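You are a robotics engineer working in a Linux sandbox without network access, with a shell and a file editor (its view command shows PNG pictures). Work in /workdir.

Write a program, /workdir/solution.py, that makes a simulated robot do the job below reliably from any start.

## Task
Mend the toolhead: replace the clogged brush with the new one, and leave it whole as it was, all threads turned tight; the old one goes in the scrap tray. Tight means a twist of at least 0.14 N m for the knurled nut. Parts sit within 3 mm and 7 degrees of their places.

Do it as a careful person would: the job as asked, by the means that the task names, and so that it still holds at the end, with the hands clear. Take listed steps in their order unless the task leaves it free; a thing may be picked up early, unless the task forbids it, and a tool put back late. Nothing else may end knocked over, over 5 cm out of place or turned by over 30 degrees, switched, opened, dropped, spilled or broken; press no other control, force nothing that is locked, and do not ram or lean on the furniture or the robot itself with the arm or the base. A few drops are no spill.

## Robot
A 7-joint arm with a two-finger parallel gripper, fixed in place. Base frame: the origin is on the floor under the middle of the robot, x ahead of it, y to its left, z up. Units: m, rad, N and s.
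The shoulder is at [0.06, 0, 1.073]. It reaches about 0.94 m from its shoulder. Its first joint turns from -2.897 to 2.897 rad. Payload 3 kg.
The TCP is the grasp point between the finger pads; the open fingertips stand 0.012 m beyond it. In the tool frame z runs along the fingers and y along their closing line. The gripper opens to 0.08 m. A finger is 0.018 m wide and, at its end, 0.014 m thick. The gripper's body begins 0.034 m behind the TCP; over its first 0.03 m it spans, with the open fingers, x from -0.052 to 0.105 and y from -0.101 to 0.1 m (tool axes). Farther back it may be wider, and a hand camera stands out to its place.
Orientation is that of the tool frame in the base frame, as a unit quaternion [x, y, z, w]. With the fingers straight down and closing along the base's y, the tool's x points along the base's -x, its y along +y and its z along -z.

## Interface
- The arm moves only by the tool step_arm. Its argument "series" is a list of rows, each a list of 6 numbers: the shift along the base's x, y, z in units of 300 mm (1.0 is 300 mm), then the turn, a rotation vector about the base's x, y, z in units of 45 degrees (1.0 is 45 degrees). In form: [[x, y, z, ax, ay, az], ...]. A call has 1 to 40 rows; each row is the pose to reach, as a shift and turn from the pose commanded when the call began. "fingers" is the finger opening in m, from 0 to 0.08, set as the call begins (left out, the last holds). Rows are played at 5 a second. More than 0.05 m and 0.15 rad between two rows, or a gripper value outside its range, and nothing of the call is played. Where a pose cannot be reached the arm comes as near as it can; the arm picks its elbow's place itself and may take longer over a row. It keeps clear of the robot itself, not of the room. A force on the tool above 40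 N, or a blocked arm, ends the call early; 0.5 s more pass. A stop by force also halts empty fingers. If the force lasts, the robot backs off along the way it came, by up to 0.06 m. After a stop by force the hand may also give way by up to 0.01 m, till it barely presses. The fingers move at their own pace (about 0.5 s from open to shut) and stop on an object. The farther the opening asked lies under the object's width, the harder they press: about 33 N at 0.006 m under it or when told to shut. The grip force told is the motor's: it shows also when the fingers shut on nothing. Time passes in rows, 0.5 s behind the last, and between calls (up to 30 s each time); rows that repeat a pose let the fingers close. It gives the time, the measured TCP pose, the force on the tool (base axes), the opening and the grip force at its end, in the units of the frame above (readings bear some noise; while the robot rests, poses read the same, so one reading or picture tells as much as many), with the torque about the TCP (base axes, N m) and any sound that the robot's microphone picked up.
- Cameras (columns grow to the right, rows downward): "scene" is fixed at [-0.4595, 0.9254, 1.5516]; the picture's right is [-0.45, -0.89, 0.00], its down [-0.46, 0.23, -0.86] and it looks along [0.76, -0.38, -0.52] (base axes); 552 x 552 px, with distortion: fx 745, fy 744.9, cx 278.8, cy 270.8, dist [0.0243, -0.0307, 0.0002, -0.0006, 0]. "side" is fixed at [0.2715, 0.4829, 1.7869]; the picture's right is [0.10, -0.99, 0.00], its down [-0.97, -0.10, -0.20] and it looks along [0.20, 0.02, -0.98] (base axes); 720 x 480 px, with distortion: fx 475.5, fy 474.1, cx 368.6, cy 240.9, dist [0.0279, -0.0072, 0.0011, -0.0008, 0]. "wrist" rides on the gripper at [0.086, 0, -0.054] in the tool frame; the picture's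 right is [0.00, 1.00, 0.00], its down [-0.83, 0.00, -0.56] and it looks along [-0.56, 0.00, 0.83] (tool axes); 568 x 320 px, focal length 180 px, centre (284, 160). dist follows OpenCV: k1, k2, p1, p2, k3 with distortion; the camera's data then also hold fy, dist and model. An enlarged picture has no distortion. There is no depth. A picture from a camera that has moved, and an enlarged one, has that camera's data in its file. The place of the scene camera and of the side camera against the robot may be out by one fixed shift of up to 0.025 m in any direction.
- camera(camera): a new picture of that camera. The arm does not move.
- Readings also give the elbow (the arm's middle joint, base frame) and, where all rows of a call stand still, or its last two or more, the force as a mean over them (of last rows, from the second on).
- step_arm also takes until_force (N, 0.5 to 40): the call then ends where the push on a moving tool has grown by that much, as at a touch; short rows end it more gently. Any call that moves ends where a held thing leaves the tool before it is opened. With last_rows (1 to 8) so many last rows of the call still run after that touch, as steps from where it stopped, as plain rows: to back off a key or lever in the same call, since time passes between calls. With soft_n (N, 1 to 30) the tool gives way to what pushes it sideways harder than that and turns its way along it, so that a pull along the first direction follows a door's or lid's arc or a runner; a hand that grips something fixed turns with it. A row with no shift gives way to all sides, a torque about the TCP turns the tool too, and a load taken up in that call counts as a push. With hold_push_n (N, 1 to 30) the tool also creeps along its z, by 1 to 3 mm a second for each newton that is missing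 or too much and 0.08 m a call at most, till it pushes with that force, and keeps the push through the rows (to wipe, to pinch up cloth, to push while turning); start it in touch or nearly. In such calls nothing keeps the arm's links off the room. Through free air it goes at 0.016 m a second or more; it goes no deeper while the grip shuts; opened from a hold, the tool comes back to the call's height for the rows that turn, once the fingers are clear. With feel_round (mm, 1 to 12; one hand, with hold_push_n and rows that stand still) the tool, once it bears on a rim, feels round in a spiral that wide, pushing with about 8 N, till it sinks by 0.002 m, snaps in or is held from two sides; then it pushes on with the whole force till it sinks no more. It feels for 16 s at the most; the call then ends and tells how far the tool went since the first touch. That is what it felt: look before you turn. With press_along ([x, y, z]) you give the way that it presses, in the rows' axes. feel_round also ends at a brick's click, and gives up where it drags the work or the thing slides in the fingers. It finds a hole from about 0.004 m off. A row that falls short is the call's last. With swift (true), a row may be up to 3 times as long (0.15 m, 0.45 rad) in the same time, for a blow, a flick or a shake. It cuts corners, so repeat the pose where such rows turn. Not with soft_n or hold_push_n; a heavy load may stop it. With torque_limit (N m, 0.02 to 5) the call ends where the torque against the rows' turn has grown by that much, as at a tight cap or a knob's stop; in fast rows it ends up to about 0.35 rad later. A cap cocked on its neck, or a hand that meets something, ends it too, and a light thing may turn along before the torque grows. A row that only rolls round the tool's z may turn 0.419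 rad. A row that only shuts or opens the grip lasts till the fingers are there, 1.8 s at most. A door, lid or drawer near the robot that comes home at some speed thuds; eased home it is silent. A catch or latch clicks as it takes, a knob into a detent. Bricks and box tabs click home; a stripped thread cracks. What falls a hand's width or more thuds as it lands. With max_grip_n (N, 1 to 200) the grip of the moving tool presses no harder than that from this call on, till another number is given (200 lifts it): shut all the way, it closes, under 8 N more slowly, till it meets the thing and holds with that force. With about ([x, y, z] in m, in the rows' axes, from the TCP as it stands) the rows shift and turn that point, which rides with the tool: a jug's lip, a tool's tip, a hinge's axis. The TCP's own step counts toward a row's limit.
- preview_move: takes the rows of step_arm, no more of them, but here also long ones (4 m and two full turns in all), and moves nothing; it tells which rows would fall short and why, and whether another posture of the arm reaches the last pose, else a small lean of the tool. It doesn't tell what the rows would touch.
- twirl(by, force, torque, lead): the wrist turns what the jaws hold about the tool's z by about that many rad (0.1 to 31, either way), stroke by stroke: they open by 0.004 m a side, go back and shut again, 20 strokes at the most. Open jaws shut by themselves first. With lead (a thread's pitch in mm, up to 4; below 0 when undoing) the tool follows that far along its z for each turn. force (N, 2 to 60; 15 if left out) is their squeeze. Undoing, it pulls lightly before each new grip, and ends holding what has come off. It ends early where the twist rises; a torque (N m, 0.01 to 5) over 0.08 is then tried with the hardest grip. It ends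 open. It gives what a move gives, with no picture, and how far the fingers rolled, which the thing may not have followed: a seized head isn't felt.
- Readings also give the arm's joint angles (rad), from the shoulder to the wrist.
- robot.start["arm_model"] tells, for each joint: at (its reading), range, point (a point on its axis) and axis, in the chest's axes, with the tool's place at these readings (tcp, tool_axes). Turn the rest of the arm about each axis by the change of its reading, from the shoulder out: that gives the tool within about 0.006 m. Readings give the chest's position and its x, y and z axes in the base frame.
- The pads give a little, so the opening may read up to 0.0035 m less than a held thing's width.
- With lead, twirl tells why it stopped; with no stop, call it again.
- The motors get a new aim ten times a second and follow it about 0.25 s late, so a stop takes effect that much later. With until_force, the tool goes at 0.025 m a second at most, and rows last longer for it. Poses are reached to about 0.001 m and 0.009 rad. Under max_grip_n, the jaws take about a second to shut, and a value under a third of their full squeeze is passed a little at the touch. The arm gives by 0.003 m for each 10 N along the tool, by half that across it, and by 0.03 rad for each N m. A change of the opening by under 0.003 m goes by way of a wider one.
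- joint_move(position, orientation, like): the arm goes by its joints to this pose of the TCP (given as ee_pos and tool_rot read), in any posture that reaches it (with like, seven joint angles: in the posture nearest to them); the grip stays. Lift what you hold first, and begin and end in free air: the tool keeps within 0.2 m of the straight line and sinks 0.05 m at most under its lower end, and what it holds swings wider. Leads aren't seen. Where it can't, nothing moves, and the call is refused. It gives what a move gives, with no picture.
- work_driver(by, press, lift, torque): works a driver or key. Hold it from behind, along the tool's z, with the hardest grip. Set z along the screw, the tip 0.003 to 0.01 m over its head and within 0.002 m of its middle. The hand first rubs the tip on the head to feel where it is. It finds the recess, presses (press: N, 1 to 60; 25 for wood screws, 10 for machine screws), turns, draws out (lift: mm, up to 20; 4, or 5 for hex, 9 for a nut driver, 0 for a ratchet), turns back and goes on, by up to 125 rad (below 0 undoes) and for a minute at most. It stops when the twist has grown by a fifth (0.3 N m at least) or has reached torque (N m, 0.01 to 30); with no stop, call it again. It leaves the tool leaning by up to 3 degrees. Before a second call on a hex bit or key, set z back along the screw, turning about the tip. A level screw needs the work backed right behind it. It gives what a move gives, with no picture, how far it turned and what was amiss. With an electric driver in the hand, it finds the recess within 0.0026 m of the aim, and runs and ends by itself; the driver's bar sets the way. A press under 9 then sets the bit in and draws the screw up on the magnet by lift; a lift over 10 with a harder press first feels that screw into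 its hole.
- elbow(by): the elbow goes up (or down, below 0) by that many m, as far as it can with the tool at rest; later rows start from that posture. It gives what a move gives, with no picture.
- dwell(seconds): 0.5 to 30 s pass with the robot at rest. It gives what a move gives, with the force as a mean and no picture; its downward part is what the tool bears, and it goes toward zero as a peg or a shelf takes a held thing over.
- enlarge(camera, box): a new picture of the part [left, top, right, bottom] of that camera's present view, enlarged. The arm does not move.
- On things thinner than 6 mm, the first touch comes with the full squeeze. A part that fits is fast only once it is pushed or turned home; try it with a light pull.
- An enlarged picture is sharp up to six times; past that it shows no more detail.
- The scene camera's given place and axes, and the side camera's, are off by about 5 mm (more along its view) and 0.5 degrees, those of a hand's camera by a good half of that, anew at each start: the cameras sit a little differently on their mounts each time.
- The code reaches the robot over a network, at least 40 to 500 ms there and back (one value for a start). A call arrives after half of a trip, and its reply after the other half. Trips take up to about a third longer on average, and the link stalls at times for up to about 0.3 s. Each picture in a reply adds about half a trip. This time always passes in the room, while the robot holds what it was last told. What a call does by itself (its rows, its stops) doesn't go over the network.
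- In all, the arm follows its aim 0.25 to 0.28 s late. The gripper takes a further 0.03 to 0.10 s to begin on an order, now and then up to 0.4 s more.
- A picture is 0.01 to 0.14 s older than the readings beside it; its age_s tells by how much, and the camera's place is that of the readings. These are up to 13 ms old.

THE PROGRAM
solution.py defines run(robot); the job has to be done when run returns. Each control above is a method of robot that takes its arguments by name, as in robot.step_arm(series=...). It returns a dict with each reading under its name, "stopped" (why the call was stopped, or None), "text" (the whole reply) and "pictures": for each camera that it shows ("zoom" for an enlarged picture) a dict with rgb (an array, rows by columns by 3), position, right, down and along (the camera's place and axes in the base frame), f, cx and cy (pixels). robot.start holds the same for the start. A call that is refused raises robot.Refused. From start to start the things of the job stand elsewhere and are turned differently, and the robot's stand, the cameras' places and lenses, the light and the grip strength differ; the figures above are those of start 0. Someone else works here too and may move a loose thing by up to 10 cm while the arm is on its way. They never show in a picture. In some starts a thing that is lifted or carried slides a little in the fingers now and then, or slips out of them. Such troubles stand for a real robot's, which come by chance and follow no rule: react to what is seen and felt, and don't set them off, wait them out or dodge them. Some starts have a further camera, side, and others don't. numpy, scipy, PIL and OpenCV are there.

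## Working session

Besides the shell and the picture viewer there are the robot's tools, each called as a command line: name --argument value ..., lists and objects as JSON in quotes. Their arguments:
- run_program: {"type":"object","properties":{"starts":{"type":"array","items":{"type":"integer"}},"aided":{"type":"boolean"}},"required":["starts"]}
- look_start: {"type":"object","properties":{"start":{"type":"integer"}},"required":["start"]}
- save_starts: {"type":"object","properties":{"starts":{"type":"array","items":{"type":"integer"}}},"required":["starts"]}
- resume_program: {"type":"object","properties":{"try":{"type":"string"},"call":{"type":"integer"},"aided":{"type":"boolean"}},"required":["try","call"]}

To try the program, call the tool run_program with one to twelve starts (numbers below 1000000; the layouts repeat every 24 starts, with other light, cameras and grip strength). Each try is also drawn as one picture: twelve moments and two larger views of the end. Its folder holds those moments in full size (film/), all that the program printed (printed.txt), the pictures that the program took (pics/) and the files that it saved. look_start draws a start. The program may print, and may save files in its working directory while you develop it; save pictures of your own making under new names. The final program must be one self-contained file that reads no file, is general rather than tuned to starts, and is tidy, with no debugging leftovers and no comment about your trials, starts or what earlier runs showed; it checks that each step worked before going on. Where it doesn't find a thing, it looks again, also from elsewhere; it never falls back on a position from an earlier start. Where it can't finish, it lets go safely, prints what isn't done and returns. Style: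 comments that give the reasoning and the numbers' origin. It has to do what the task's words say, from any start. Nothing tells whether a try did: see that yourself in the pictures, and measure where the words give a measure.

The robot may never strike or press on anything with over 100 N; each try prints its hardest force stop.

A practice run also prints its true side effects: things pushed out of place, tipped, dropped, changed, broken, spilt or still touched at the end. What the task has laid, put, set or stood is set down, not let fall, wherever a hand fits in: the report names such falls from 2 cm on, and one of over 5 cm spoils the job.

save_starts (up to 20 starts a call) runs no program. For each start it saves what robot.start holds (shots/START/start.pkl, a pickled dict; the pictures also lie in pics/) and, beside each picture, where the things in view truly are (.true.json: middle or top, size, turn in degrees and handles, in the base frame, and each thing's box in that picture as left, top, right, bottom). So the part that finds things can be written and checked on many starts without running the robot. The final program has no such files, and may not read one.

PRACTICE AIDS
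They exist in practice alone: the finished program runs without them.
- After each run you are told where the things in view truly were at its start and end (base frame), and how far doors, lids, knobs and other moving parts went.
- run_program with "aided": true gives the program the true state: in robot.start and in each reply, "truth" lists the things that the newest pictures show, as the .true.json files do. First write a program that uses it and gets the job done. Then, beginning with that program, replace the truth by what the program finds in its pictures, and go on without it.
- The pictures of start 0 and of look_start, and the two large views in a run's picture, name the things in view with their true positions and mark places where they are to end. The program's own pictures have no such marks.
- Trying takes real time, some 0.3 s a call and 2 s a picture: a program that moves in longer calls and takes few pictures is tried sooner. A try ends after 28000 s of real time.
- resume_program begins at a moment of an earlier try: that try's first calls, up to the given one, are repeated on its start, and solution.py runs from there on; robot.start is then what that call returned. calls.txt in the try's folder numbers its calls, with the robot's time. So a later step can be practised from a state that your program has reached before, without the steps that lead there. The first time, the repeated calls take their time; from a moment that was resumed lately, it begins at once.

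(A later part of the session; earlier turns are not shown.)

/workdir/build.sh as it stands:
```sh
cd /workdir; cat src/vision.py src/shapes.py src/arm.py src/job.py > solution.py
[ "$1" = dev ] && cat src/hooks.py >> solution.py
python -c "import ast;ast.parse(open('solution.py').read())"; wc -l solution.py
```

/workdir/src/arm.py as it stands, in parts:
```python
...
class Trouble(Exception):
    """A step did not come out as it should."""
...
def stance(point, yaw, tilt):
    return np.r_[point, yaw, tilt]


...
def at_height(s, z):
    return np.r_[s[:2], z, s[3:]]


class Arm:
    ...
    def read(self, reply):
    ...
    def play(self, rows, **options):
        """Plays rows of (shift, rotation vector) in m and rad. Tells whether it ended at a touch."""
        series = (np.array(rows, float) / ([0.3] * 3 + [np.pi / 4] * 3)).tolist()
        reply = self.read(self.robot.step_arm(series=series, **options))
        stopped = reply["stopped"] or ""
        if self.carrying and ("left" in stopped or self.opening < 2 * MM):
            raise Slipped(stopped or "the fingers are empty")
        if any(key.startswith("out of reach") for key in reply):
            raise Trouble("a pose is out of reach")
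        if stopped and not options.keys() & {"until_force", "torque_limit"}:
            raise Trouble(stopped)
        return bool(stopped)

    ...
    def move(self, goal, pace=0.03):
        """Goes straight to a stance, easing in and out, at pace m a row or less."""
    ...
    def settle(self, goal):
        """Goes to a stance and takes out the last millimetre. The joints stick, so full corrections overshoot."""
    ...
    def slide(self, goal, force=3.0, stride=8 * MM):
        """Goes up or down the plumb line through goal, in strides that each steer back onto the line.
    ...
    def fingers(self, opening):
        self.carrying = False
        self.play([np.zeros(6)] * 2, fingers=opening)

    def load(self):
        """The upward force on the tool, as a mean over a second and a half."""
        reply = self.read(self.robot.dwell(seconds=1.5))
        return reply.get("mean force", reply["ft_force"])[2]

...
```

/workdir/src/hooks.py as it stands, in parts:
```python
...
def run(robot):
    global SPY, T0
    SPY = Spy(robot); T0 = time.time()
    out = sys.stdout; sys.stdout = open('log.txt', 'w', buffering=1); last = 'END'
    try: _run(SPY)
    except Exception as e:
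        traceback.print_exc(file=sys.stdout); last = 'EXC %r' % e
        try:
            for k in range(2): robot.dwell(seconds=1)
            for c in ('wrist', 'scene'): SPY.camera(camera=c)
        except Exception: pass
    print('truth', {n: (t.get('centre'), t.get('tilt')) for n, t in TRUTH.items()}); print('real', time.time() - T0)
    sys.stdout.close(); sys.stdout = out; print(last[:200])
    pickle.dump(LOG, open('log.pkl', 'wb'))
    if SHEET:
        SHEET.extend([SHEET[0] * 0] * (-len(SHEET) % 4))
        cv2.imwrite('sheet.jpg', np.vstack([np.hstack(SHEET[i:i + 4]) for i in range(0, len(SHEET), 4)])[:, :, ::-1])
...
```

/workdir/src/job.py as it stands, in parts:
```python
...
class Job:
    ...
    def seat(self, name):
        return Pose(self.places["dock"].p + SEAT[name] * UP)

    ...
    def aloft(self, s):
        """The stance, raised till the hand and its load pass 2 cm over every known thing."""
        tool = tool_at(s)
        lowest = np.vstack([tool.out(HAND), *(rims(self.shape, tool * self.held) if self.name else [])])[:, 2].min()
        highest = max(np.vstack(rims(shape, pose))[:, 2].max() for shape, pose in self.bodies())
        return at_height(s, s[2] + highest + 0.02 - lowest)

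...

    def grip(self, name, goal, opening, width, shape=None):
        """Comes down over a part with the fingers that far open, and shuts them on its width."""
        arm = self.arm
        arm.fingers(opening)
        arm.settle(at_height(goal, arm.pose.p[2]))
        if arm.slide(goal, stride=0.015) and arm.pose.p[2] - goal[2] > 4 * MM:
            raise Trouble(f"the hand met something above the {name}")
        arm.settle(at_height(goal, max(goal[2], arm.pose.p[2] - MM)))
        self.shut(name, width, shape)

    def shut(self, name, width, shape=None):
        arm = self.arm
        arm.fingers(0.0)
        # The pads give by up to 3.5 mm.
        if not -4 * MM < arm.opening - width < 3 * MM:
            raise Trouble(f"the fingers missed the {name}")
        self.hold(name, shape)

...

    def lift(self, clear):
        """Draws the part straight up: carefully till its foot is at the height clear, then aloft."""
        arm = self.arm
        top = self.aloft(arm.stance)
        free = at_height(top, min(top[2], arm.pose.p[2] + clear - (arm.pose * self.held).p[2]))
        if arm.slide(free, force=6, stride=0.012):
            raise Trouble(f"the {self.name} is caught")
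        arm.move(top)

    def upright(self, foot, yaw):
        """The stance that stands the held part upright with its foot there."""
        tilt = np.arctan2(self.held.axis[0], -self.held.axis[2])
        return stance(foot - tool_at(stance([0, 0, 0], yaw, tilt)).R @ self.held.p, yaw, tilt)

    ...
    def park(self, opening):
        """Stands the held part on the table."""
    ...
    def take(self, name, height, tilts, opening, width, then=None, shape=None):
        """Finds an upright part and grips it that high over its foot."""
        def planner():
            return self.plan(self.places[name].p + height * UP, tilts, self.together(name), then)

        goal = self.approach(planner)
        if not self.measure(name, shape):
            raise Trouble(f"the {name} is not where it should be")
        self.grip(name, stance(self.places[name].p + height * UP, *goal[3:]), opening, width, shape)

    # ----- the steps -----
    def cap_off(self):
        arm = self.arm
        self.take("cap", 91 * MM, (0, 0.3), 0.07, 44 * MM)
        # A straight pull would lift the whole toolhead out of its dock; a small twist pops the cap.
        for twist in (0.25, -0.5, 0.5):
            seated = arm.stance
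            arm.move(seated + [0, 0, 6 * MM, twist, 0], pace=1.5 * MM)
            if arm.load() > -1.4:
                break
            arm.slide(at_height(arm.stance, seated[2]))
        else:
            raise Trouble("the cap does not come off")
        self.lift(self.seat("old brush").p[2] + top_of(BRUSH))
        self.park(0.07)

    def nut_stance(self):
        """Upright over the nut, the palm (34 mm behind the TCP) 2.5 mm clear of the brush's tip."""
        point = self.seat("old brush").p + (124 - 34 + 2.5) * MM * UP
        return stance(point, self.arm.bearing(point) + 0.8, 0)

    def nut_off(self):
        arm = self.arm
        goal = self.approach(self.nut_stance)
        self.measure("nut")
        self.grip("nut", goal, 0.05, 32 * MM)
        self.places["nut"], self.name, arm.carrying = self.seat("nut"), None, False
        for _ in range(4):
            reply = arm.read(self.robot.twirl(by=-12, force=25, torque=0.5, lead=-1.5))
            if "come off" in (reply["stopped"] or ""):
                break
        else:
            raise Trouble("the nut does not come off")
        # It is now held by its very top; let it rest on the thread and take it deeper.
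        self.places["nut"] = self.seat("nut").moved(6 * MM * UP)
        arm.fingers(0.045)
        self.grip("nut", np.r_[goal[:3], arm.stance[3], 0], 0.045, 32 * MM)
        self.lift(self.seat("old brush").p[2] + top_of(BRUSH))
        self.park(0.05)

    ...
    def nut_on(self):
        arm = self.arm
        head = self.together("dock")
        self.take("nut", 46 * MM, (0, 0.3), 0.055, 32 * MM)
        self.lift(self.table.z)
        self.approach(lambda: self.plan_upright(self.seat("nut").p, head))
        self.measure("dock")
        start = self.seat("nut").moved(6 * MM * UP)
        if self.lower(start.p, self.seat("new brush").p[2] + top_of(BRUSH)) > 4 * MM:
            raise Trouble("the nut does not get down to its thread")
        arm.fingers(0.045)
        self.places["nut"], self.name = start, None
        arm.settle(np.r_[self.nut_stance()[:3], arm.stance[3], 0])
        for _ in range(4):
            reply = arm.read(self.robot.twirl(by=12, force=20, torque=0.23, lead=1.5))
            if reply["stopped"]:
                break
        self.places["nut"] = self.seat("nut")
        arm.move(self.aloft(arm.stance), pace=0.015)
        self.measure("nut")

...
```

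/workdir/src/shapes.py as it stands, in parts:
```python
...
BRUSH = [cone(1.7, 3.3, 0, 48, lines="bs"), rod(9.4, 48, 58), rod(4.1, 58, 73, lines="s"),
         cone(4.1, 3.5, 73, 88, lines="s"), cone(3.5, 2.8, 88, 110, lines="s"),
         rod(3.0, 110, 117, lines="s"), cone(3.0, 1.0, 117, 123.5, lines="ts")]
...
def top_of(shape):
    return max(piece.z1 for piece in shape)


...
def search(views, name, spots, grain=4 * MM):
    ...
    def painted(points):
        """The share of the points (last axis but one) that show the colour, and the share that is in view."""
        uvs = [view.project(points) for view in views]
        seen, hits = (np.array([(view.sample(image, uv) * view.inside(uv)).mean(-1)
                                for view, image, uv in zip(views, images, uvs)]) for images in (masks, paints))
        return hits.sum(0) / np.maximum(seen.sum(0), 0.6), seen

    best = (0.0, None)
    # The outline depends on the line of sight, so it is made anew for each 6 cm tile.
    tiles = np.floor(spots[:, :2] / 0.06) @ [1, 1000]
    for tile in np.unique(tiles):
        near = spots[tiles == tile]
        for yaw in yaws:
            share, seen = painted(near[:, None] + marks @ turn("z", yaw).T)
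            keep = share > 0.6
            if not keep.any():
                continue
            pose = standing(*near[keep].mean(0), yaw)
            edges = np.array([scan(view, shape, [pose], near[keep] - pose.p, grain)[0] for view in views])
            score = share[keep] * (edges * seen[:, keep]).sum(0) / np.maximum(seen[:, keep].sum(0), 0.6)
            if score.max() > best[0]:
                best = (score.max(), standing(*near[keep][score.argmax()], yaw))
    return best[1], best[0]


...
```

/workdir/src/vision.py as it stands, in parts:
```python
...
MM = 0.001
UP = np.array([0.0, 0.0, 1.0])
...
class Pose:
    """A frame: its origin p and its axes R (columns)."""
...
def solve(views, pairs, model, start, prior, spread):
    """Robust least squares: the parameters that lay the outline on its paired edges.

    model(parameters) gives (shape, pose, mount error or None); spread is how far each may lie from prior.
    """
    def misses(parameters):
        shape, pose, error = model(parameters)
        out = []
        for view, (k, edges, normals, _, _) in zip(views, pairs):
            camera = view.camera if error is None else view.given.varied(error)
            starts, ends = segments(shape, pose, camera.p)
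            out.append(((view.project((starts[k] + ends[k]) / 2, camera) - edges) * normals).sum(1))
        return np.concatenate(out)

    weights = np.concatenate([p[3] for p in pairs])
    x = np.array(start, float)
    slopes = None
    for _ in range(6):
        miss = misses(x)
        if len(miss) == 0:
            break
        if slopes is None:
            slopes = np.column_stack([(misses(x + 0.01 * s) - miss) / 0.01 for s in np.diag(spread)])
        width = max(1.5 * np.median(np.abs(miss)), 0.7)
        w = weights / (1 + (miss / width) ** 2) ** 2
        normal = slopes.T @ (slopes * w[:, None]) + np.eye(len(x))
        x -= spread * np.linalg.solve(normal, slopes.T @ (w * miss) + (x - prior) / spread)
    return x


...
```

View /tmp/v/a.png

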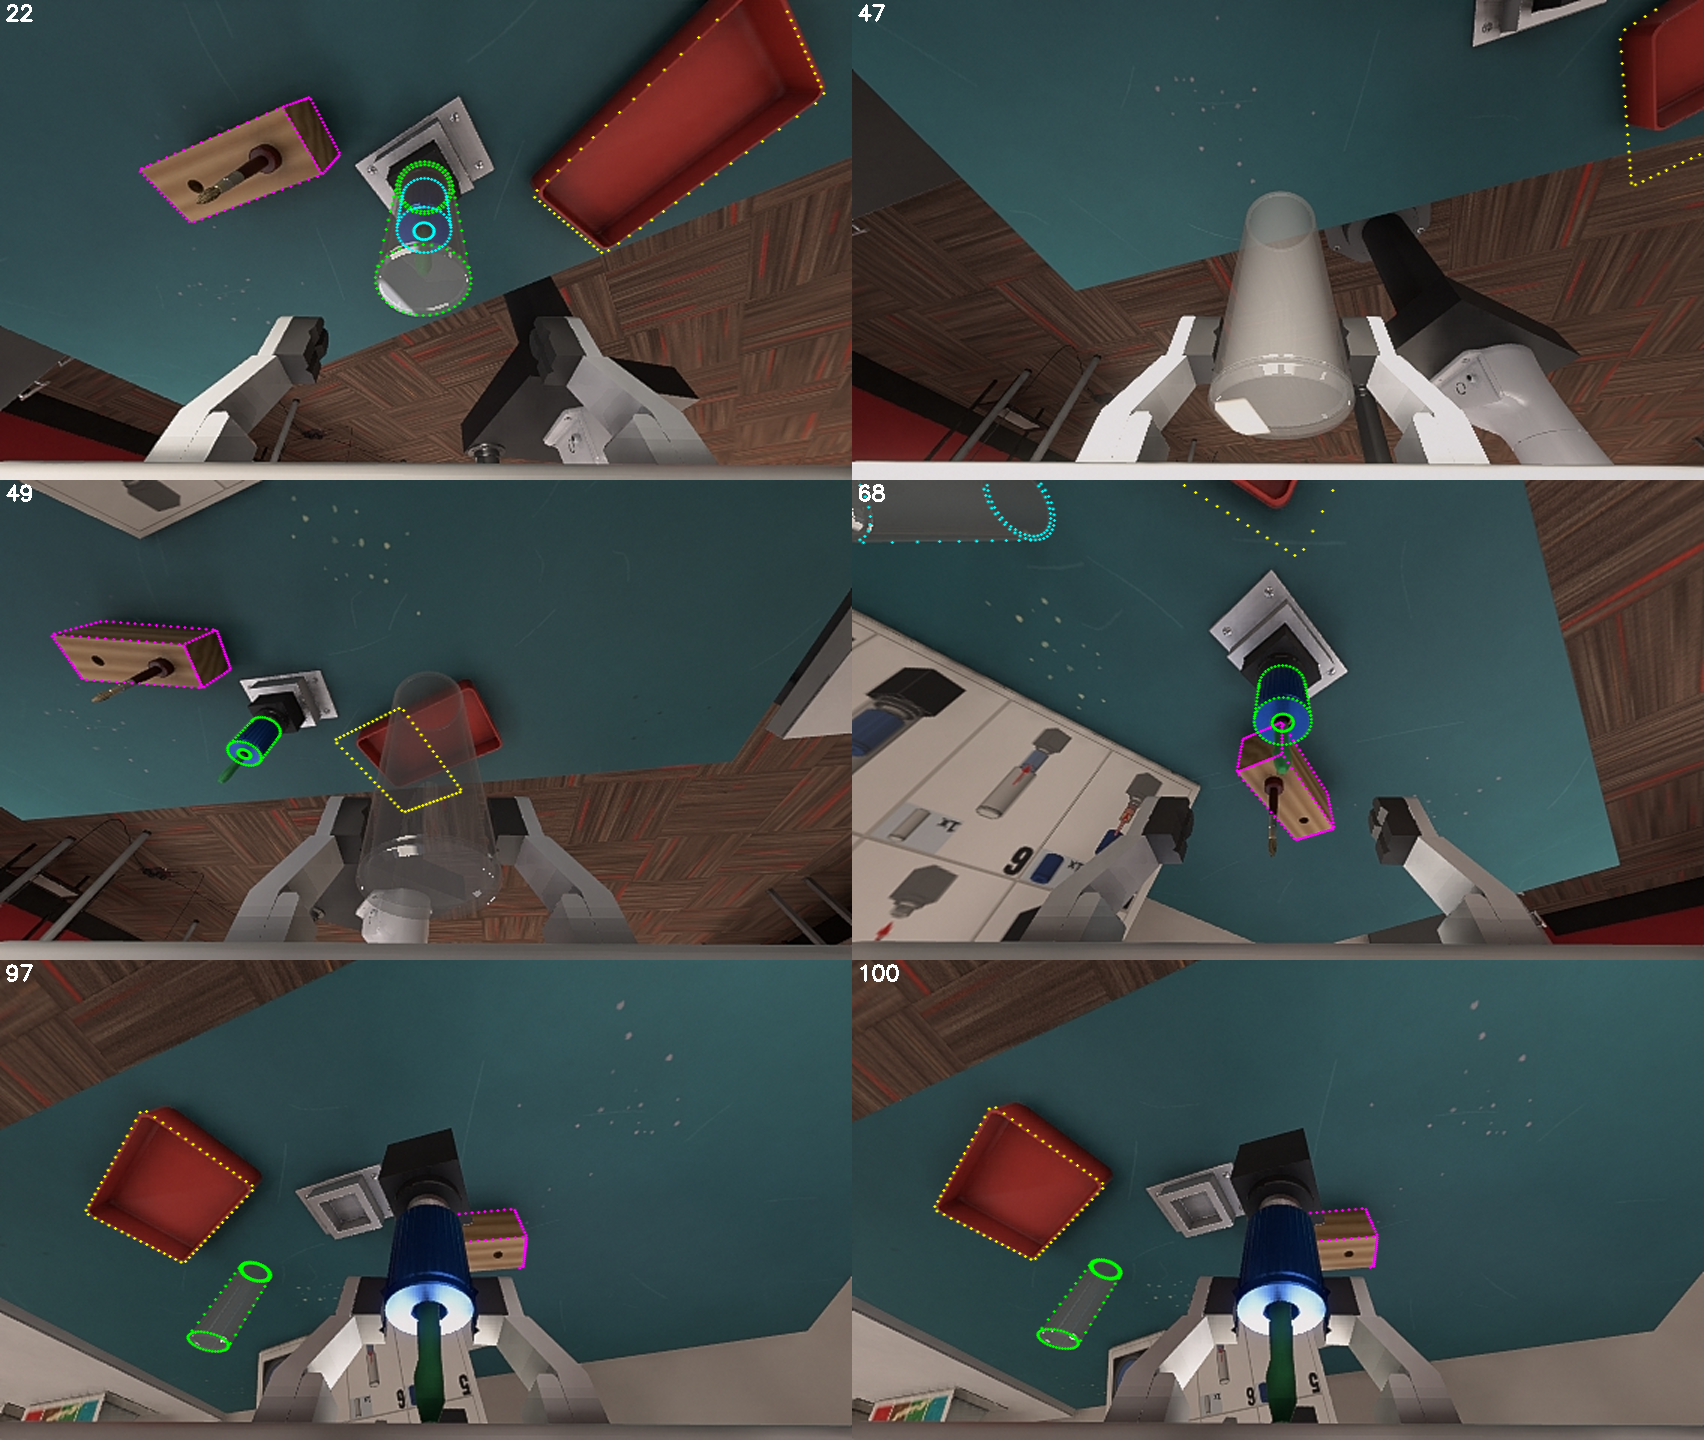

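```bash
cd /workdir && python - <<'EOF'
p='src/job.py'; s=open(p).read()
a=s.index("    def grip(self, name, goal"); b=s.index("    def shut(self")
s=s[:a]+'''    def descend(self, goal, opening):
        """Comes down to a stance with the fingers that far open."""
        arm = self.arm
        arm.fingers(opening)
        arm.settle(at_height(goal, arm.pose.p[2]))
        if arm.slide(goal, stride=0.02) and arm.pose.p[2] - goal[2] > 4 * MM:
            raise Trouble("the hand met something on its way down")
        arm.settle(at_height(goal, max(goal[2], arm.pose.p[2] - MM)))

'''+s[b:]
s=s.replace("""        self.grip(name, stance(self.places[name].p + height * UP, *goal[3:]), opening, width, shape)
""","""        self.descend(stance(self.places[name].p + height * UP, *goal[3:]), opening)
        self.shut(name, width, shape)
""")
a=s.index("    def lift(self, clear):"); b=s.index("    def upright(self")
s=s[:a]+'''    def comes_free(self, twist=0.0):
        """Raises the part by 6 mm and weighs it: a part has under 0.6 N, with the toolhead on it over 2 N."""
        arm = self.arm
        before = arm.stance
        arm.move(before + [0, 0, 6 * MM, twist, 0], pace=1.5 * MM)
        if arm.load() > -1.3:
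            return True
        arm.slide(at_height(arm.stance, before[2]))
        return False

    def lift(self, clear):
        """Draws the part straight up: carefully till its foot is at the height clear, then aloft."""
        arm = self.arm
        top = self.aloft(arm.stance)
        free = at_height(top, min(top[2], arm.pose.p[2] + clear - (arm.pose * self.held).p[2]))
        if free[2] > arm.pose.p[2] and arm.slide(free, force=6, stride=0.02):
            raise Trouble(f"the {self.name} is caught")
        arm.move(top)

'''+s[b:]
a=s.index("        for twist in (0.25, -0.5, 0.5):"); b=s.index("        self.lift(self.seat(\"old brush\").p[2] + top_of(BRUSH))\n        self.park(0.07)")
s=s[:a]+'''        if not any(self.comes_free(twist) for twist in (0.25, -0.5, 0.5)):
            raise Trouble("the cap does not come off")
'''+s[b:]
a=s.index("        self.grip(\"nut\", goal, 0.05"); b=s.index("        self.lift(self.seat(\"old brush\").p[2] + top_of(BRUSH))\n        self.park(0.05)")
s=s[:a]+'''        self.descend(goal, 0.05)
        for _ in range(7):
            reply = arm.read(self.robot.twirl(by=-7.5, force=25, torque=0.5, lead=-1.5))
            if "come off" in (reply["stopped"] or ""):
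                break
            arm.settle(np.r_[goal[:3], arm.stance[3], 0])
        else:
            raise Trouble("the nut does not come off")
        self.places["nut"] = Pose(arm.pose.p + self.seat("nut").p - goal[:3] + 4 * MM * UP)
        self.shut("nut", 32 * MM)
        if not self.comes_free():
            raise Trouble("the nut is still on its thread")
'''+s[b:]
s=s.replace("""        arm.settle(np.r_[self.nut_stance()[:3], arm.stance[3], 0])
        for _ in range(4):
            reply = arm.read(self.robot.twirl(by=12, force=20, torque=0.23, lead=1.5))
""","""        for _ in range(6):
            arm.settle(np.r_[self.nut_stance()[:3], arm.stance[3], 0])
            reply = arm.read(self.robot.twirl(by=7.5, force=20, torque=0.23, lead=1.5))
""")
open(p,'w').write(s)
p='src/shapes.py'; s=open(p).read()
s=s.replace("np.maximum(seen.sum(0), 0.6), seen","np.maximum(seen.sum(0), 0.95), seen").replace("keep = share > 0.6","keep = share > 0.65").replace("np.maximum(seen[:, keep].sum(0), 0.6)","np.maximum(seen[:, keep].sum(0), 0.95)")
open(p,'w').write(s)
p='src/arm.py'; s=open(p).read()
s=s.replace('("left" in stopped or','("left the tool" in stopped or')
open(p,'w').write(s)
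p='src/hooks.py'; s=open(p).read()
s=s.replace("""            for k in range(2): robot.dwell(seconds=1)
            for c in ('wrist', 'scene'): SPY.camera(camera=c)
""","""            print('FAILED at call', SPY.n); SPY.dwell(seconds=2)
            for c in ('wrist', 'scene'): SPY.camera(camera=c)
""")
open(p,'w').write(s)
EOF
cat > show.sh <<'EOF'
for r in "$@"; do echo "=== $r"; grep -v '^  File\|^    \S\|^     *[~^]\|^Trace\|^  error\|^truth' runs/$r/log.txt | cut -c1-220; done
EOF
bash build.sh dev
```

```text
1341 solution.py
```

run_program --starts '[0,1,2,3]' --aided true

```text
start 0: the program ran to its end; ended at 376 s after 194 calls; force stops 0; side effects: old brush is still touched; pen guard is still touched; picture: runs/022_start0/film.png
truly, at the start (base frame, m): new brush middle [0.364, 0.485, 0.806], turned -29.0 degrees; knurled nut middle [0.474, 0.474, 0.834], turned -45.0 degrees; storage cap middle [0.474, 0.474, 0.849], turned -45.0 degrees; clogged brush middle [0.474, 0.474, 0.832], turned -45.0 degrees; scrap tray top [0.754, 0.394, 0.744], turned -15.0 degrees; toolhead body middle [0.474, 0.474, 0.783], turned -45.0 degrees
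truly, at the end (base frame, m): new brush middle [0.363, 0.486, 0.806], turned -29.0 degrees; rubber buffer middle [0.362, 0.486, 0.808], turned 126.0 degrees; brass sleeve middle [0.362, 0.486, 0.82], turned 126.0 degrees; knurled nut middle [0.315, 0.646, 0.762], turned 88.0 degrees; storage cap middle [0.568, 0.286, 0.795], turned -34.0 degrees; clogged brush middle [0.759, 0.399, 0.789], turned 97.0 degrees; scrap tray top [0.754, 0.394, 0.744], turned -15.0 degrees; scrap tray middle [0.754, 0.394, 0.755], turned -15.0 degrees; toolhead body middle [0.474, 0.474, 0.783], turned -44.0 degrees; leaflet middle [0.563, 0.721, 0.873], turned -54.0 degrees; brush block middle [0.333, 0.502, 0.766], turned -29.0 degrees
EXC Trouble('the old brush does not get down into the tray')

start 1: the program ran to its end; ended at 627 s after 322 calls; force stops 0; side effects: none; picture: runs/022_start1/film.png
truly, at the start (base frame, m): new brush middle [0.297, 0.768, 0.806], turned -56.0 degrees; knurled nut middle [0.474, 0.615, 0.834], turned -45.0 degrees; storage cap middle [0.474, 0.615, 0.849], turned -45.0 degrees; clogged brush middle [0.474, 0.615, 0.832], turned -45.0 degrees; scrap tray top [0.695, 0.425, 0.744], turned -37.0 degrees
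truly, at the end (base frame, m): new brush middle [0.474, 0.615, 0.832], turned -61.0 degrees; brass sleeve middle [0.474, 0.615, 0.846], turned -13.0 degrees; knurled nut middle [0.474, 0.615, 0.834], turned -86.0 degrees; storage cap middle [0.474, 0.615, 0.849], turned -25.0 degrees; clogged brush middle [0.692, 0.426, 0.752], turned 99.0 degrees; scrap tray top [0.695, 0.425, 0.744], turned -37.0 degrees; toolhead body middle [0.474, 0.615, 0.783], turned -45.0 degrees; leaflet middle [0.61, 0.884, 0.873], turned -38.0 degrees; brush block middle [0.278, 0.798, 0.766], turned -56.0 degrees; scrap tray middle [0.695, 0.425, 0.755], turned -37.0 degrees
END

start 2: the program ran to its end; ended at 713 s after 340 calls; force stops 0; side effects: none; picture: runs/022_start2/film.png
truly, at the start (base frame, m): new brush middle [0.406, 0.696, 0.806], turned -13.0 degrees; knurled nut middle [0.438, 0.509, 0.834], turned -45.0 degrees; storage cap middle [0.438, 0.509, 0.849], turned -45.0 degrees; clogged brush middle [0.438, 0.509, 0.832], turned -45.0 degrees; scrap tray top [0.559, 0.382, 0.744], turned -18.0 degrees
truly, at the end (base frame, m): new brush middle [0.438, 0.509, 0.832], turned -15.0 degrees; brass sleeve middle [0.438, 0.509, 0.846], turned -56.0 degrees; knurled nut middle [0.439, 0.509, 0.834], turned 95.0 degrees; storage cap middle [0.439, 0.509, 0.849], turned -26.0 degrees; clogged brush middle [0.56, 0.374, 0.752], turned 15.0 degrees; scrap tray top [0.557, 0.382, 0.744], turned -18.0 degrees; toolhead body middle [0.439, 0.509, 0.783], turned -45.0 degrees; scrap tray middle [0.557, 0.382, 0.755], turned -18.0 degrees; brush block middle [0.372, 0.705, 0.766], turned -13.0 degrees; leaflet middle [0.708, 0.722, 0.873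], turned -27.0 degrees
END

start 3: the program ran to its end; ended at 201 s after 80 calls; force stops 0; side effects: pen nut is still touched; picture: runs/022_start3/film.png
truly, at the start (base frame, m): new brush middle [0.47, 0.591, 0.806], turned -57.0 degrees; knurled nut middle [0.474, 0.474, 0.834], turned -45.0 degrees; storage cap middle [0.474, 0.474, 0.849], turned -45.0 degrees; clogged brush middle [0.474, 0.474, 0.832], turned -45.0 degrees; scrap tray top [0.544, 0.29, 0.744], turned -23.0 degrees; toolhead body middle [0.474, 0.474, 0.783], turned -45.0 degrees; brush block middle [0.451, 0.62, 0.766], turned -57.0 degrees; scrap tray middle [0.544, 0.29, 0.755], turned -23.0 degrees
truly, at the end (base frame, m): new brush middle [0.47, 0.591, 0.806], turned -57.0 degrees; brass sleeve middle [0.474, 0.475, 0.85], turned -45.0 degrees; knurled nut middle [0.474, 0.475, 0.841], turned -52.0 degrees; storage cap middle [0.24, 0.604, 0.794], turned -30.0 degrees; clogged brush middle [0.474, 0.475, 0.836], turned -45.0 degrees; scrap tray top [0.544, 0.29, 0.744], turned -23.0 degrees; toolhead body middle [0.474, 0.474, 0.787], turned -45.0 degrees; brush block middle [0.451, 0.62, 0.766], turned -57.0 degrees; scrap tray middle [0.544, 0.29, 0.755], turned -23.0 degrees; leaflet middle [0.787, 0.619, 0.873], turned -35.0 degrees
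EXC Trouble('the nut is still on its thread')
```

```bash
cd /workdir; bash show.sh 022_start1; bash show.sh 022_start3 | tail -12; bash show.sh 022_start0 | tail -32
```

```text
=== 022_start1
== survey call 0 t 0 real 0
== measure_toolhead call 7 t 9 real 29
== cap_off call 20 t 42 real 54
  #22 at [0.4749 0.6153 0.8858] yaw 201 (rel 145) tilt 0 slack 0.061
  #23 measure cap sup 0.75 d=[-0.3  0.2 -0. ] err [0.6 0.4 0.2] tilt 0
  #30 hold cap w 0.0432 F 40.0 [-0.0003  0.      0.091 ]
   #31 step_arm p=[0.4745, 0.6158, 0.8918] w=0.0432/39.7 F=[-0.2, 0.6, -0.6]  {'heard': 'pop'}
   #32 dwell p=[0.4746, 0.6158, 0.8918] w=0.0432/40.0 F=[-0.14, 0.06, -0.46]  
  #41 at [0.505  0.405  0.8317] yaw 217 (rel 175) tilt 0 slack 0.201
  #42 held cap sup 0.50 dfoot=[-0.5 -0.5 -2.2] swing 0.007 side 0.009 err [1.3 0.7 2.3] tilt 0
  #48 held cap sup 0.68 dfoot=[-1.4 -0.   4.4] swing -0.005 side 0.006 err [ 0.6 -0.7 -2.7] tilt 0
   #52 step_arm p=[0.5047, 0.4051, 0.8314] w=0.0432/40.3 F=[-0.1, 1.1, 0.1] stopped in row 1: TOUCH 
   #53 step_arm p=[0.5047, 0.4052, 0.8314] w=0.0432/40.3 F=[-1.0, -0.4, 0.1] stopped in row 1: TOUCH 
  #53 lowered cap rest -2.5 xy [-0.2  0.7]
  #56 measure cap sup 0.50 d=[ 1.6  1.3 -0. ] err [ 0.8 -0.2  1.2] tilt 0
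== nut_off call 56 t 90 real 119
  #59 at [0.4749 0.6153 0.8633] yaw 102 (rel 46) tilt 0 slack 0.061
  #60 measure nut sup 0.75 d=[-0.2 -0.3 -0. ] err [ 0.8 -0.   0.5] tilt 0
   #67 twirl p=[0.4743, 0.6146, 0.8656] w=0.0489/0.0 F=[0.12, 0.04, -0.27]  {'fingers rolled': -7.505, 'strokes': 4}
   #70 twirl p=[0.474, 0.6153, 0.867] w=0.0478/0.0 F=[0.24, -0.04, -0.34]  {'fingers rolled': -7.505, 'strokes': 4}
   #73 twirl p=[0.4729, 0.615, 0.8707] w=0.0311/23.0 F=[-1.2, 0.8, -0.8] it has come off its thread and is still held {'fingers rolled': -7.505, 'strokes': 4}
  #74 hold nut w 0.0309 F 39.6 [-0.0002  0.      0.0463]
   #76 dwell p=[0.4728, 0.6149, 0.8759] w=0.0309/39.0 F=[-0.13, 0.03, -0.56]  
  #84 at [0.335  0.6301 0.7871] yaw 81 (rel 15) tilt 0 slack 0.109
  #85 held nut sup 0.81 dfoot=[ 0.1 -0.6  0.7] swing 0.006 side 0.015 err [ 1.3 -0.3  0.5] tilt 1
  #89 held nut sup 0.76 dfoot=[ 0.2 -0.1 -0.1] swing -0.001 side 0.016 err [ 0.5 -0.5  0.8] tilt 1
   #91 step_arm p=[0.3342, 0.6309, 0.7886] w=0.0309/38.7 F=[-0.4, -1.2, 0.6] stopped in row 1: TOUCH 
   #92 step_arm p=[0.3342, 0.6308, 0.7886] w=0.0309/39.5 F=[0.0, 0.3, 1.6] stopped in row 1: TOUCH 
  #92 lowered nut rest 1.0 xy [-0.2 -0.2]
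  #95 measure nut sup 0.78 d=[0.8 0.1 0. ] err [0.7 0.3 0.6] tilt 0
== move_rings call 95 t 261 real 351
  #98 at [0.4749 0.6153 0.8408] yaw 151 (rel 95) tilt 50 slack 0.051
  #99 measure rings sup 0.80 d=[-1.6 -0.6 -0. ] err [0.3 0.7 0.8] tilt 0
  #107 hold rings w 0.0199 F 39.9 [-0.0097  0.      0.0078]
  #114 at [0.2995 0.768  0.8152] yaw 188 (rel 115) tilt 50 slack 0.037
  #115 measure block sup 0.82 d=[-1.4  0.8 -0. ] err [ 0.6 -0.   0.7] tilt 0
  #116 measure new brush sup 0.90 d=[-0.3 -0.3 -0. ] err [0.7 0.6 0.5] tilt 0
  #117 held rings sup 0.85 dfoot=[-0.5 -0.1 -0.7] swing 0.024 side 0.002 err [0.4 0.5 0.9] tilt 0
  #120 held rings sup 0.83 dfoot=[-0.   0.  -0.4] swing 0.020 side 0.002 err [0.1 0.3 0.7] tilt 1
   #135 step_arm p=[0.299, 0.7687, 0.8156] w=0.0199/39.8 F=[-1.4, 0.0, -0.7] stopped in row 1: TOUCH 
   #136 step_arm p=[0.299, 0.7687, 0.8156] w=0.0199/40.3 F=[0.4, 0.5, 0.4] stopped in row 1: TOUCH 
  #136 lowered rings rest 0.7 xy [0.4 0.1]
== scrap_old_brush call 138 t 311 real 425
  #141 at [0.4749 0.6153 0.8608] yaw 121 (rel 65) tilt -45 slack 0.104
  #142 measure old brush sup 0.71 d=[-0.3 -2.1  0. ] err [ 1.6 -1.8  0.5] tilt 0
  #153 hold old brush w 0.0068 F 39.9 [0.0638 0.     0.064 ]
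  #158 held old brush sup 0.78 dfoot=[-2.3  0.3  2.2] swing 0.004 side -0.003 err [ 0.5  0.8 -1.1] tilt 0
  #161 at [0.6687 0.4365 0.765 ] yaw 158 (rel 122) tilt 36 slack 0.089
  #162 measure tray sup 0.75 d=[ 1.2 -0.5 -0. ] err [0.3 0.4 0.7] tilt 0
  #163 held old brush sup 0.75 dfoot=[-0.1  0.  -0. ] swing -0.001 side -0.003 err [ 0.7 -0.4 -1.1] tilt 80
   #171 step_arm p=[0.6702, 0.4363, 0.7632] w=0.0067/39.7 F=[-0.3, 0.3, 0.4] stopped in row 1: TOUCH 
   #172 step_arm p=[0.6701, 0.4364, 0.7631] w=0.0067/40.3 F=[0.1, 0.6, 2.1] stopped in row 1: TOUCH 
== new_brush_in call 175 t 362 real 487
  #177 at [0.2977 0.7686 0.8437] yaw 208 (rel 135) tilt 17 slack 0.037
  #178 measure new brush sup 0.71 d=[ 2.1  0.2 -0. ] err [ 1.9 -0.2  0.5] tilt 0
  #185 hold new brush w 0.0065 F 40.0 [-0.029   0.      0.0946]
  #191 at [0.4746 0.6151 0.8697] yaw 211 (rel 155) tilt 17 slack 0.113
  #192 measure dock sup 0.87 d=[-0.1 -0.2 -0. ] err [0.8 0.  0.7] tilt 0
  #193 held new brush sup 0.64 dfoot=[-2.8  0.2 -0.1] swing 0.008 side -0.004 err [ 0.5 -0.6 -1.1] tilt 0
  #199 held new brush sup 0.63 dfoot=[-0.   0.2  0.1] swing -0.001 side -0.005 err [ 0.9  0.1 -1.6] tilt 0
   #213 step_arm p=[0.4764, 0.6166, 0.8697] w=0.0065/40.3 F=[-0.5, -0.4, 0.4] stopped in row 1: TOUCH 
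   #214 step_arm p=[0.4762, 0.6163, 0.8696] w=0.0065/40.3 F=[-0.3, -0.1, 0.5] stopped in row 1: TOUCH 
  #214 lowered new brush rest -1.1 xy [0.2 0.1]
  #217 measure rings sup 0.89 d=[ 2.   0.5 -0. ] err [0.7 0.6 0.7] tilt 0
== nut_on call 217 t 410 real 562
  #221 at [0.3357 0.6303 0.7868] yaw 31 (rel -35) tilt 0 slack 0.110
  #222 measure nut sup 0.81 d=[-0.4 -0.3 -0. ] err [ 0.4 -0.   0.6] tilt 0
  #232 hold nut w 0.0315 F 39.8 [-0.0001  0.      0.0456]
  #236 at [0.4746 0.615  0.8584] yaw 31 (rel -25) tilt -0 slack 0.061
  #237 measure dock sup 0.99 d=[ 0.3  0.2 -0. ] err [1.1 0.2 0.7] tilt 0
  #238 held nut sup 0.85 dfoot=[ 0.7 -0.2 -0.8] swing 0.008 side 0.004 err [ 0.4 -0.2  0.7] tilt 0
   #256 step_arm p=[0.4754, 0.6162, 0.864] w=0.0314/39.6 F=[-0.2, -0.7, -0.2] stopped in row 1: TOUCH 
   #257 step_arm p=[0.4752, 0.6159, 0.8639] w=0.0314/39.5 F=[-1.3, 0.3, 0.4] stopped in row 1: TOUCH 
  #257 lowered nut rest 0.4 xy [-0.6 -0. ]
   #262 twirl p=[0.4746, 0.6154, 0.8617] w=0.0487/0.0 F=[-0.05, -0.06, -0.24]  {'fingers rolled': 7.505, 'strokes': 3}
   #266 twirl p=[0.4738, 0.616, 0.8612] w=0.0486/0.1 F=[0.08, -0.08, 0.04]  {'fingers rolled': 7.505, 'strokes': 4}
   #268 twirl p=[0.4738, 0.6152, 0.8598] w=0.0494/0.0 F=[-0.37, 0.04, -0.32] the twist at the wrist rose to the torque asked for {'fingers rolled': 6.615, 'strokes': 5}
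  #270 measure nut sup 0.81 d=[-0.6 -0.7 -0. ] err [ 0.5 -0.5  0.5] tilt 0
== cap_on call 270 t 570 real 759
  #273 at [0.5045 0.4054 0.8317] yaw 77 (rel 35) tilt 0 slack 0.200
  #274 measure cap sup 0.43 d=[-0.4 -0.  -0. ] err [ 0.1 -0.6  1.2] tilt 0
  #282 hold cap w 0.0421 F 40.0 [-0.0001  0.      0.0907]
  #285 at [0.475  0.6149 0.8854] yaw 81 (rel 25) tilt -0 slack 0.061
  #286 measure dock sup 0.97 d=[-0.2  0.1 -0. ] err [0.8 0.3 0.7] tilt 0
  #287 held cap sup 0.91 dfoot=[-1.   0.3  1.9] swing -0.001 side -0.002 err [ 0.4  0.7 -1.4] tilt 0
   #311 step_arm p=[0.4745, 0.6138, 0.8868] w=0.0421/40.3 F=[-0.3, -0.5, -0.3] stopped in row 1: TOUCH 
   #312 step_arm p=[0.4746, 0.614, 0.8867] w=0.0421/40.3 F=[-0.8, 0.6, 0.1] stopped in row 1: TOUCH 
  #312 lowered cap rest -0.6 xy [-0.1  0.4]
   #313 step_arm p=[0.4746, 0.6146, 0.8859] w=0.0421/40.7 F=[-3.4, -4.3, 18.2]  {'heard': 'snap'}
   #315 dwell p=[0.4748, 0.6148, 0.8859] w=0.0421/40.1 F=[-3.56, -3.39, 13.75]  
   #317 dwell p=[0.4749, 0.6141, 0.8856] w=0.0421/40.2 F=[-1.22, 1.63, -0.02]  
   #318 step_arm p=[0.4751, 0.6142, 0.8856] w=0.0421/40.3 F=[-1.2, 0.1, 0.6] stopped in row 1: TOUCH 
   #319 step_arm p=[0.4748, 0.6144, 0.8855] w=0.0421/39.6 F=[-1.4, 1.0, 0.4] stopped in row 1: TOUCH 
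  #322 measure cap sup 0.63 d=[ 0.3 -0.   0. ] err [1.2 0.3 0.2] tilt 0
real 851.4959781169891
  #56 measure cap sup 0.58 d=[ 0.7  0.4 -0. ] err [0.2 0.7 0.4] tilt 0
== nut_off call 56 t 109 real 128
  #59 at [0.4742 0.4741 0.8624] yaw 95 (rel 46) tilt 0 slack 0.173
  #60 measure nut sup 0.78 d=[ 0.6 -0.8  0. ] err [ 0.8  0.3 -0.3] tilt 0
   #69 twirl p=[0.4723, 0.4734, 0.8643] w=0.0481/0.0 F=[0.22, -0.09, -0.39]  {'fingers rolled': -7.505, 'strokes': 4}
   #73 twirl p=[0.4744, 0.4739, 0.8675] w=0.0308/23.6 F=[0.2, -0.6, -1.9] it has come off its thread and is still held {'fingers rolled': -4.887, 'strokes': 3}
  #74 hold nut w 0.0309 F 29.8 [0.0002 0.     0.0468]
   #76 dwell p=[0.4743, 0.4745, 0.8739] w=0.0309/30.2 F=[0.41, -0.17, -2.03]  
<run_path>.Trouble: the nut is still on its thread
FAILED at call 77
   #78 dwell p=[0.4741, 0.4746, 0.8671] w=0.0309/29.8 F=[-0.6, -0.19, -2.2]  
real 259.2035639286041
  #91 held nut sup 0.80 dfoot=[ 0.2 -0.1 -1.8] swing 0.011 side -0.006 err [0.7 1.  0.5] tilt 1
  #96 held nut sup 0.78 dfoot=[ 0.1  0.  -0. ] swing -0.000 side -0.006 err [0.  1.9 0.3] tilt 1
   #98 step_arm p=[0.3151, 0.6455, 0.7858] w=0.0305/32.3 F=[-0.2, 0.1, 0.6] stopped in row 1: TOUCH 
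   #99 step_arm p=[0.3151, 0.6455, 0.7858] w=0.0305/32.5 F=[-0.2, -1.0, 0.7] stopped in row 1: TOUCH 
  #99 lowered nut rest 1.6 xy [-0.3 -0.5]
  #102 measure nut sup 0.87 d=[-0.6 -0.1 -0. ] err [ 0.1  0.5 -0.5] tilt 0
== move_rings call 102 t 254 real 360
  #107 at [0.4738 0.4746 0.8397] yaw -46 (rel -95) tilt 50 slack 0.160
  #108 measure rings sup 0.84 d=[ 0.  -0.8 -0. ] err [-0.2  0.8 -0.3] tilt 0
  #121 hold rings w 0.0204 F 33.3 [-0.009   0.      0.0075]
  #131 at [0.3631 0.486  0.8134] yaw 123 (rel 65) tilt 50 slack 0.130
  #132 measure block sup 0.99 d=[0.3 0.1 0. ] err [-0.3  1.2 -0.3] tilt 0
  #133 measure new brush sup 0.89 d=[-0.1 -0.1  0. ] err [-0.7  1.2 -0.5] tilt 0
  #134 held rings sup 0.78 dfoot=[ 0.1 -0.1 -0.9] swing 0.016 side -0.003 err [0.1 0.8 0.1] tilt 0
  #138 held rings sup 0.88 dfoot=[ 0.7 -0.1 -0.7] swing 0.019 side -0.001 err [-0.4  1.2  0.9] tilt 1
   #152 step_arm p=[0.3625, 0.4853, 0.8135] w=0.0204/32.9 F=[-0.1, -0.6, -0.7] stopped in row 1: TOUCH 
   #153 step_arm p=[0.3623, 0.4855, 0.8135] w=0.0204/32.5 F=[-0.2, -0.2, 1.0] stopped in row 1: TOUCH 
  #153 lowered rings rest 1.7 xy [-1.1 -0.2]
== scrap_old_brush call 155 t 324 real 442
  #159 at [0.4738 0.4746 0.8597] yaw 84 (rel 35) tilt -45 slack 0.262
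  #160 measure old brush sup 0.66 d=[ 0.2 -2.  -0. ] err [-0.1 -0.5 -0.5] tilt 0
  #169 hold old brush w 0.0069 F 33.6 [0.0629 0.     0.0642]
  #174 held old brush sup 0.69 dfoot=[-0.3 -0.6 -0.6] swing -0.008 side 0.011 err [-0.4 -0.2 -0.5] tilt 0
  #178 at [0.7271 0.3889 0.762 ] yaw 194 (rel 164) tilt 35 slack 0.101
  #179 measure tray sup 0.90 d=[ 1.  -0.1 -0. ] err [ 0.2  1.1 -0.3] tilt 0
  #180 held old brush sup 0.70 dfoot=[-1.2 -0.1  1.8] swing 0.001 side 0.011 err [ 0.1  0.6 -2.2] tilt 79
   #189 step_arm p=[0.7318, 0.3914, 0.793] w=0.0069/32.6 F=[-0.5, 1.0, 0.6] stopped in row 1: the arm was blocked (forearm on something outside) 
   #191 step_arm p=[0.7329, 0.3934, 0.794] w=0.0069/32.8 F=[0.2, 0.5, 0.3] stopped in row 1: the arm was blocked (forearm on something outside) 
<run_path>.Trouble: the old brush does not get down into the tray
FAILED at call 191
   #192 dwell p=[0.7329, 0.393, 0.7938] w=0.0069/33.4 F=[-0.04, 0.15, -0.13]  
real 500.81698274612427
```

View /workdir/runs/022_start1/sheet.jpg

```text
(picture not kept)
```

```bash
cd /workdir; bash show.sh 022_start2 | grep -v 'TOUCH' | cut -c1-170; ls runs/022_start0/film
```

```text
=== 022_start2
== survey call 0 t 0 real 0
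== measure_toolhead call 7 t 10 real 31
== cap_off call 20 t 46 real 59
  #23 at [0.439  0.509  0.8856] yaw 198 (rel 145) tilt 0 slack 0.168
  #24 measure cap sup 0.77 d=[-0.1 -0.1 -0. ] err [ 1. -0.  0.] tilt 0
  #29 hold cap w 0.0435 F 24.8 [0.0006 0.     0.0915]
   #30 step_arm p=[0.4385, 0.5091, 0.8928] w=0.0435/24.9 F=[0.0, -0.2, -1.1]  {'heard': 'pop'}
   #31 dwell p=[0.4384, 0.5091, 0.8927] w=0.0435/24.6 F=[0.26, -0.03, -0.44]  
  #39 at [0.1648 0.6798 0.8321] yaw 216 (rel 135) tilt -0 slack 0.114
  #40 held cap sup 0.77 dfoot=[-0.7  0.  -1. ] swing 0.002 side -0.001 err [0.8 0.3 1.3] tilt 0
  #47 held cap sup 0.77 dfoot=[0.  0.  0.1] swing -0.002 side -0.001 err [ 0.6 -0.4  0.5] tilt 0
  #51 lowered cap rest 0.4 xy [ 0.5 -0.9]
  #54 measure cap sup 0.50 d=[ 1.4 -0.5 -0. ] err [1.7 0.5 1. ] tilt 0
== nut_off call 54 t 102 real 124
  #56 at [0.439  0.509  0.8631] yaw 99 (rel 46) tilt 0 slack 0.168
  #57 measure nut sup 0.76 d=[-0.1 -0.6 -0. ] err [ 0.9 -0.6  0.3] tilt 0
   #66 twirl p=[0.4387, 0.5092, 0.8651] w=0.0485/0.0 F=[-0.14, -0.02, -0.18]  {'fingers rolled': -7.505, 'strokes': 4}
   #69 twirl p=[0.4395, 0.5084, 0.8666] w=0.0485/0.0 F=[-0.1, 0.04, -0.46]  {'fingers rolled': -7.505, 'strokes': 4}
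   #73 twirl p=[0.4388, 0.5077, 0.8648] w=0.0485/0.1 F=[-0.02, 0.08, -0.05]  {'fingers rolled': -7.505, 'strokes': 4}
   #77 twirl p=[0.4393, 0.5095, 0.8691] w=0.0313/24.8 F=[-0.3, 0.4, 0.1] it has come off its thread and is still held {'fingers rolled': -2.618, 'strokes': 2}
  #78 hold nut w 0.0313 F 25.1 [-0.      0.      0.0464]
   #80 dwell p=[0.4394, 0.5088, 0.8747] w=0.0313/24.5 F=[-0.08, -0.28, -0.4]  
  #87 at [0.3    0.5399 0.787 ] yaw 251 (rel 185) tilt 0 slack 0.206
  #88 held nut sup 0.82 dfoot=[ 0.2  0.5 -2. ] swing 0.013 side -0.009 err [0.8 0.5 0.4] tilt 1
  #94 held nut sup 0.81 dfoot=[ 0.1 -0.1  0. ] swing -0.002 side -0.010 err [0.4 0.1 0.5] tilt 1
  #97 lowered nut rest 0.7 xy [0.7 0.3]
  #100 measure nut sup 0.87 d=[ 1.1 -0.5  0. ] err [ 1.  -0.3  0.4] tilt 0
== move_rings call 100 t 292 real 368
  #104 at [0.439  0.509  0.8406] yaw 238 (rel 185) tilt 50 slack 0.264
  #105 measure rings sup 0.81 d=[ 0.1 -0.5 -0. ] err [ 0.1 -0.4  0.5] tilt 0
  #117 hold rings w 0.0199 F 24.3 [-0.009   0.      0.0074]
  #124 at [0.4069 0.6966 0.8142] yaw 229 (rel 165) tilt 50 slack 0.120
  #125 measure block sup 0.97 d=[ 0.2 -0.8 -0. ] err [ 1.  -0.2  0.5] tilt 0
  #126 measure new brush sup 0.82 d=[-0.3 -0.1 -0. ] err [ 0.8 -0.2  0.3] tilt 0
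  #127 held rings sup 0.81 dfoot=[ 0.  -0.1 -0.3] swing 0.023 side 0.003 err [ 0.3 -0.6 -0.2] tilt 0
  #132 held rings sup 0.86 dfoot=[ 0.1 -0.1 -0. ] swing -0.004 side 0.005 err [-0.  -0.5 -0.3] tilt 2
  #149 lowered rings rest 0.5 xy [-0.1 -0.3]
== scrap_old_brush call 151 t 358 real 458
  #154 at [0.439  0.509  0.8606] yaw 188 (rel 135) tilt -45 slack 0.042
  #155 measure old brush sup 0.61 d=[ 3.7 -0.5 -0. ] err [2.7 0.5 0.3] tilt 0
  #165 hold old brush w 0.0072 F 24.2 [0.0627 0.     0.0642]
  #170 held old brush sup 0.73 dfoot=[-0.9  0.1  1.7] swing -0.003 side -0.004 err [ 1.6  0.9 -0.9] tilt 0
  #175 at [0.5859 0.3775 0.7651] yaw -9 (rel -45) tilt 35 slack 0.049
  #176 measure tray sup 0.79 d=[ 1.2 -0.1 -0. ] err [ 1.  -0.4  0.5] tilt 0
  #177 held old brush sup 0.65 dfoot=[-0.5  0.1  0.9] swing 0.006 side -0.004 err [-0.1  0.2  0. ] tilt 80
== new_brush_in call 193 t 426 real 532
  #197 at [0.4068 0.6958 0.8435] yaw 209 (rel 145) tilt 46 slack 0.115
  #198 measure new brush sup 0.81 d=[ 0.6 -0.5 -0. ] err [ 0.4 -0.6  0.3] tilt 0
  #208 hold new brush w 0.0066 F 24.8 [-0.0707  0.      0.0689]
  #214 at [0.439  0.509  0.8693] yaw 208 (rel 155) tilt 46 slack 0.268
  #215 measure dock sup 0.98 d=[ 0.  -0.4 -0. ] err [ 0.1 -0.3  0.5] tilt 0
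  #216 held new brush sup 0.66 dfoot=[-3.9  0.   1.2] swing 0.027 side -0.001 err [ 0.4 -1.  -3.6] tilt 0
  #220 held new brush sup 0.68 dfoot=[-0.7  0.1  5.4] swing -0.020 side -0.001 err [ 1.7  0.1 -7.9] tilt 4
  #232 lowered new brush rest -5.8 xy [-0.7 -0.8]
  #235 measure rings sup 0.89 d=[-0.5 -0.9 -0. ] err [ 0.5 -0.2  0.5] tilt 0
== nut_on call 235 t 486 real 619
  #237 at [0.299  0.5397 0.7866] yaw 251 (rel 185) tilt 0 slack 0.206
  #238 measure nut sup 0.86 d=[-0.3  0.3  0. ] err [0.8 0.1 0.4] tilt 0
  #250 hold nut w 0.0317 F 25.0 [0.0006 0.     0.0449]
  #254 at [0.4388 0.5082 0.8575] yaw 238 (rel 185) tilt -0 slack 0.169
  #255 measure dock sup 0.97 d=[-0.1  0.3 -0. ] err [-0.1  0.   0.5] tilt 0
  #256 held nut sup 0.83 dfoot=[-0.2  0.2 -0.7] swing 0.009 side -0.004 err [ 1.3 -0.   0.6] tilt 1
  #276 lowered nut rest -0.2 xy [0.3 0.4]
   #278 twirl p=[0.4384, 0.5084, 0.8612] w=0.0484/0.1 F=[-0.35, 0.08, -0.07]  {'fingers rolled': 7.505, 'strokes': 3}
   #282 twirl p=[0.4384, 0.5093, 0.8603] w=0.0482/0.1 F=[-0.08, -0.13, 0.18]  {'fingers rolled': 7.505, 'strokes': 4}
   #285 twirl p=[0.4386, 0.5088, 0.8618] w=0.0484/0.1 F=[-0.08, 0.07, -0.1] the twist at the wrist rose to the torque asked for {'fingers rolled': 6.737, 'strokes': 5}
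  #287 measure nut sup 0.79 d=[ 0.5 -0.9 -0. ] err [ 1.4 -0.9  0.3] tilt 0
== cap_on call 287 t 641 real 851
  #289 at [0.1657 0.6795 0.8315] yaw 106 (rel 25) tilt 0 slack 0.114
  #290 measure cap sup 0.58 d=[-0.2  0.6 -0. ] err [ 1.2 -0.4  1. ] tilt 0
  #300 hold cap w 0.0423 F 25.0 [0.0002 0.     0.0912]
  #304 at [0.4389 0.509  0.8857] yaw 108 (rel 55) tilt -0 slack 0.168
  #305 measure dock sup 0.99 d=[0. 0. 0.] err [0.9 0.1 0.5] tilt 0
  #306 held cap sup 0.71 dfoot=[-1.2 -0.5  1. ] swing 0.008 side 0.006 err [ 0.2 -0.6 -0.4] tilt 0
  #329 lowered cap rest 0.4 xy [0.4 0.1]
   #332 dwell p=[0.4388, 0.5089, 0.8872] w=0.0423/25.0 F=[-1.47, 0.56, -3.17]  
   #334 dwell p=[0.4391, 0.5084, 0.8951] w=0.0424/25.3 F=[-2.24, -0.38, -2.45]  
  #340 measure cap sup 0.71 d=[ 0.7 -0.5  0. ] err [ 0.7 -0.5  0.1] tilt 0
real 954.8017947673798
00_0s.png
01_29s.png
02_45s.png
03_63s.png
04_81s.png
05_92s.png
06_148s.png
07_221s.png
08_267s.png
09_315s.png
10_356s.png
11_376s.png
```

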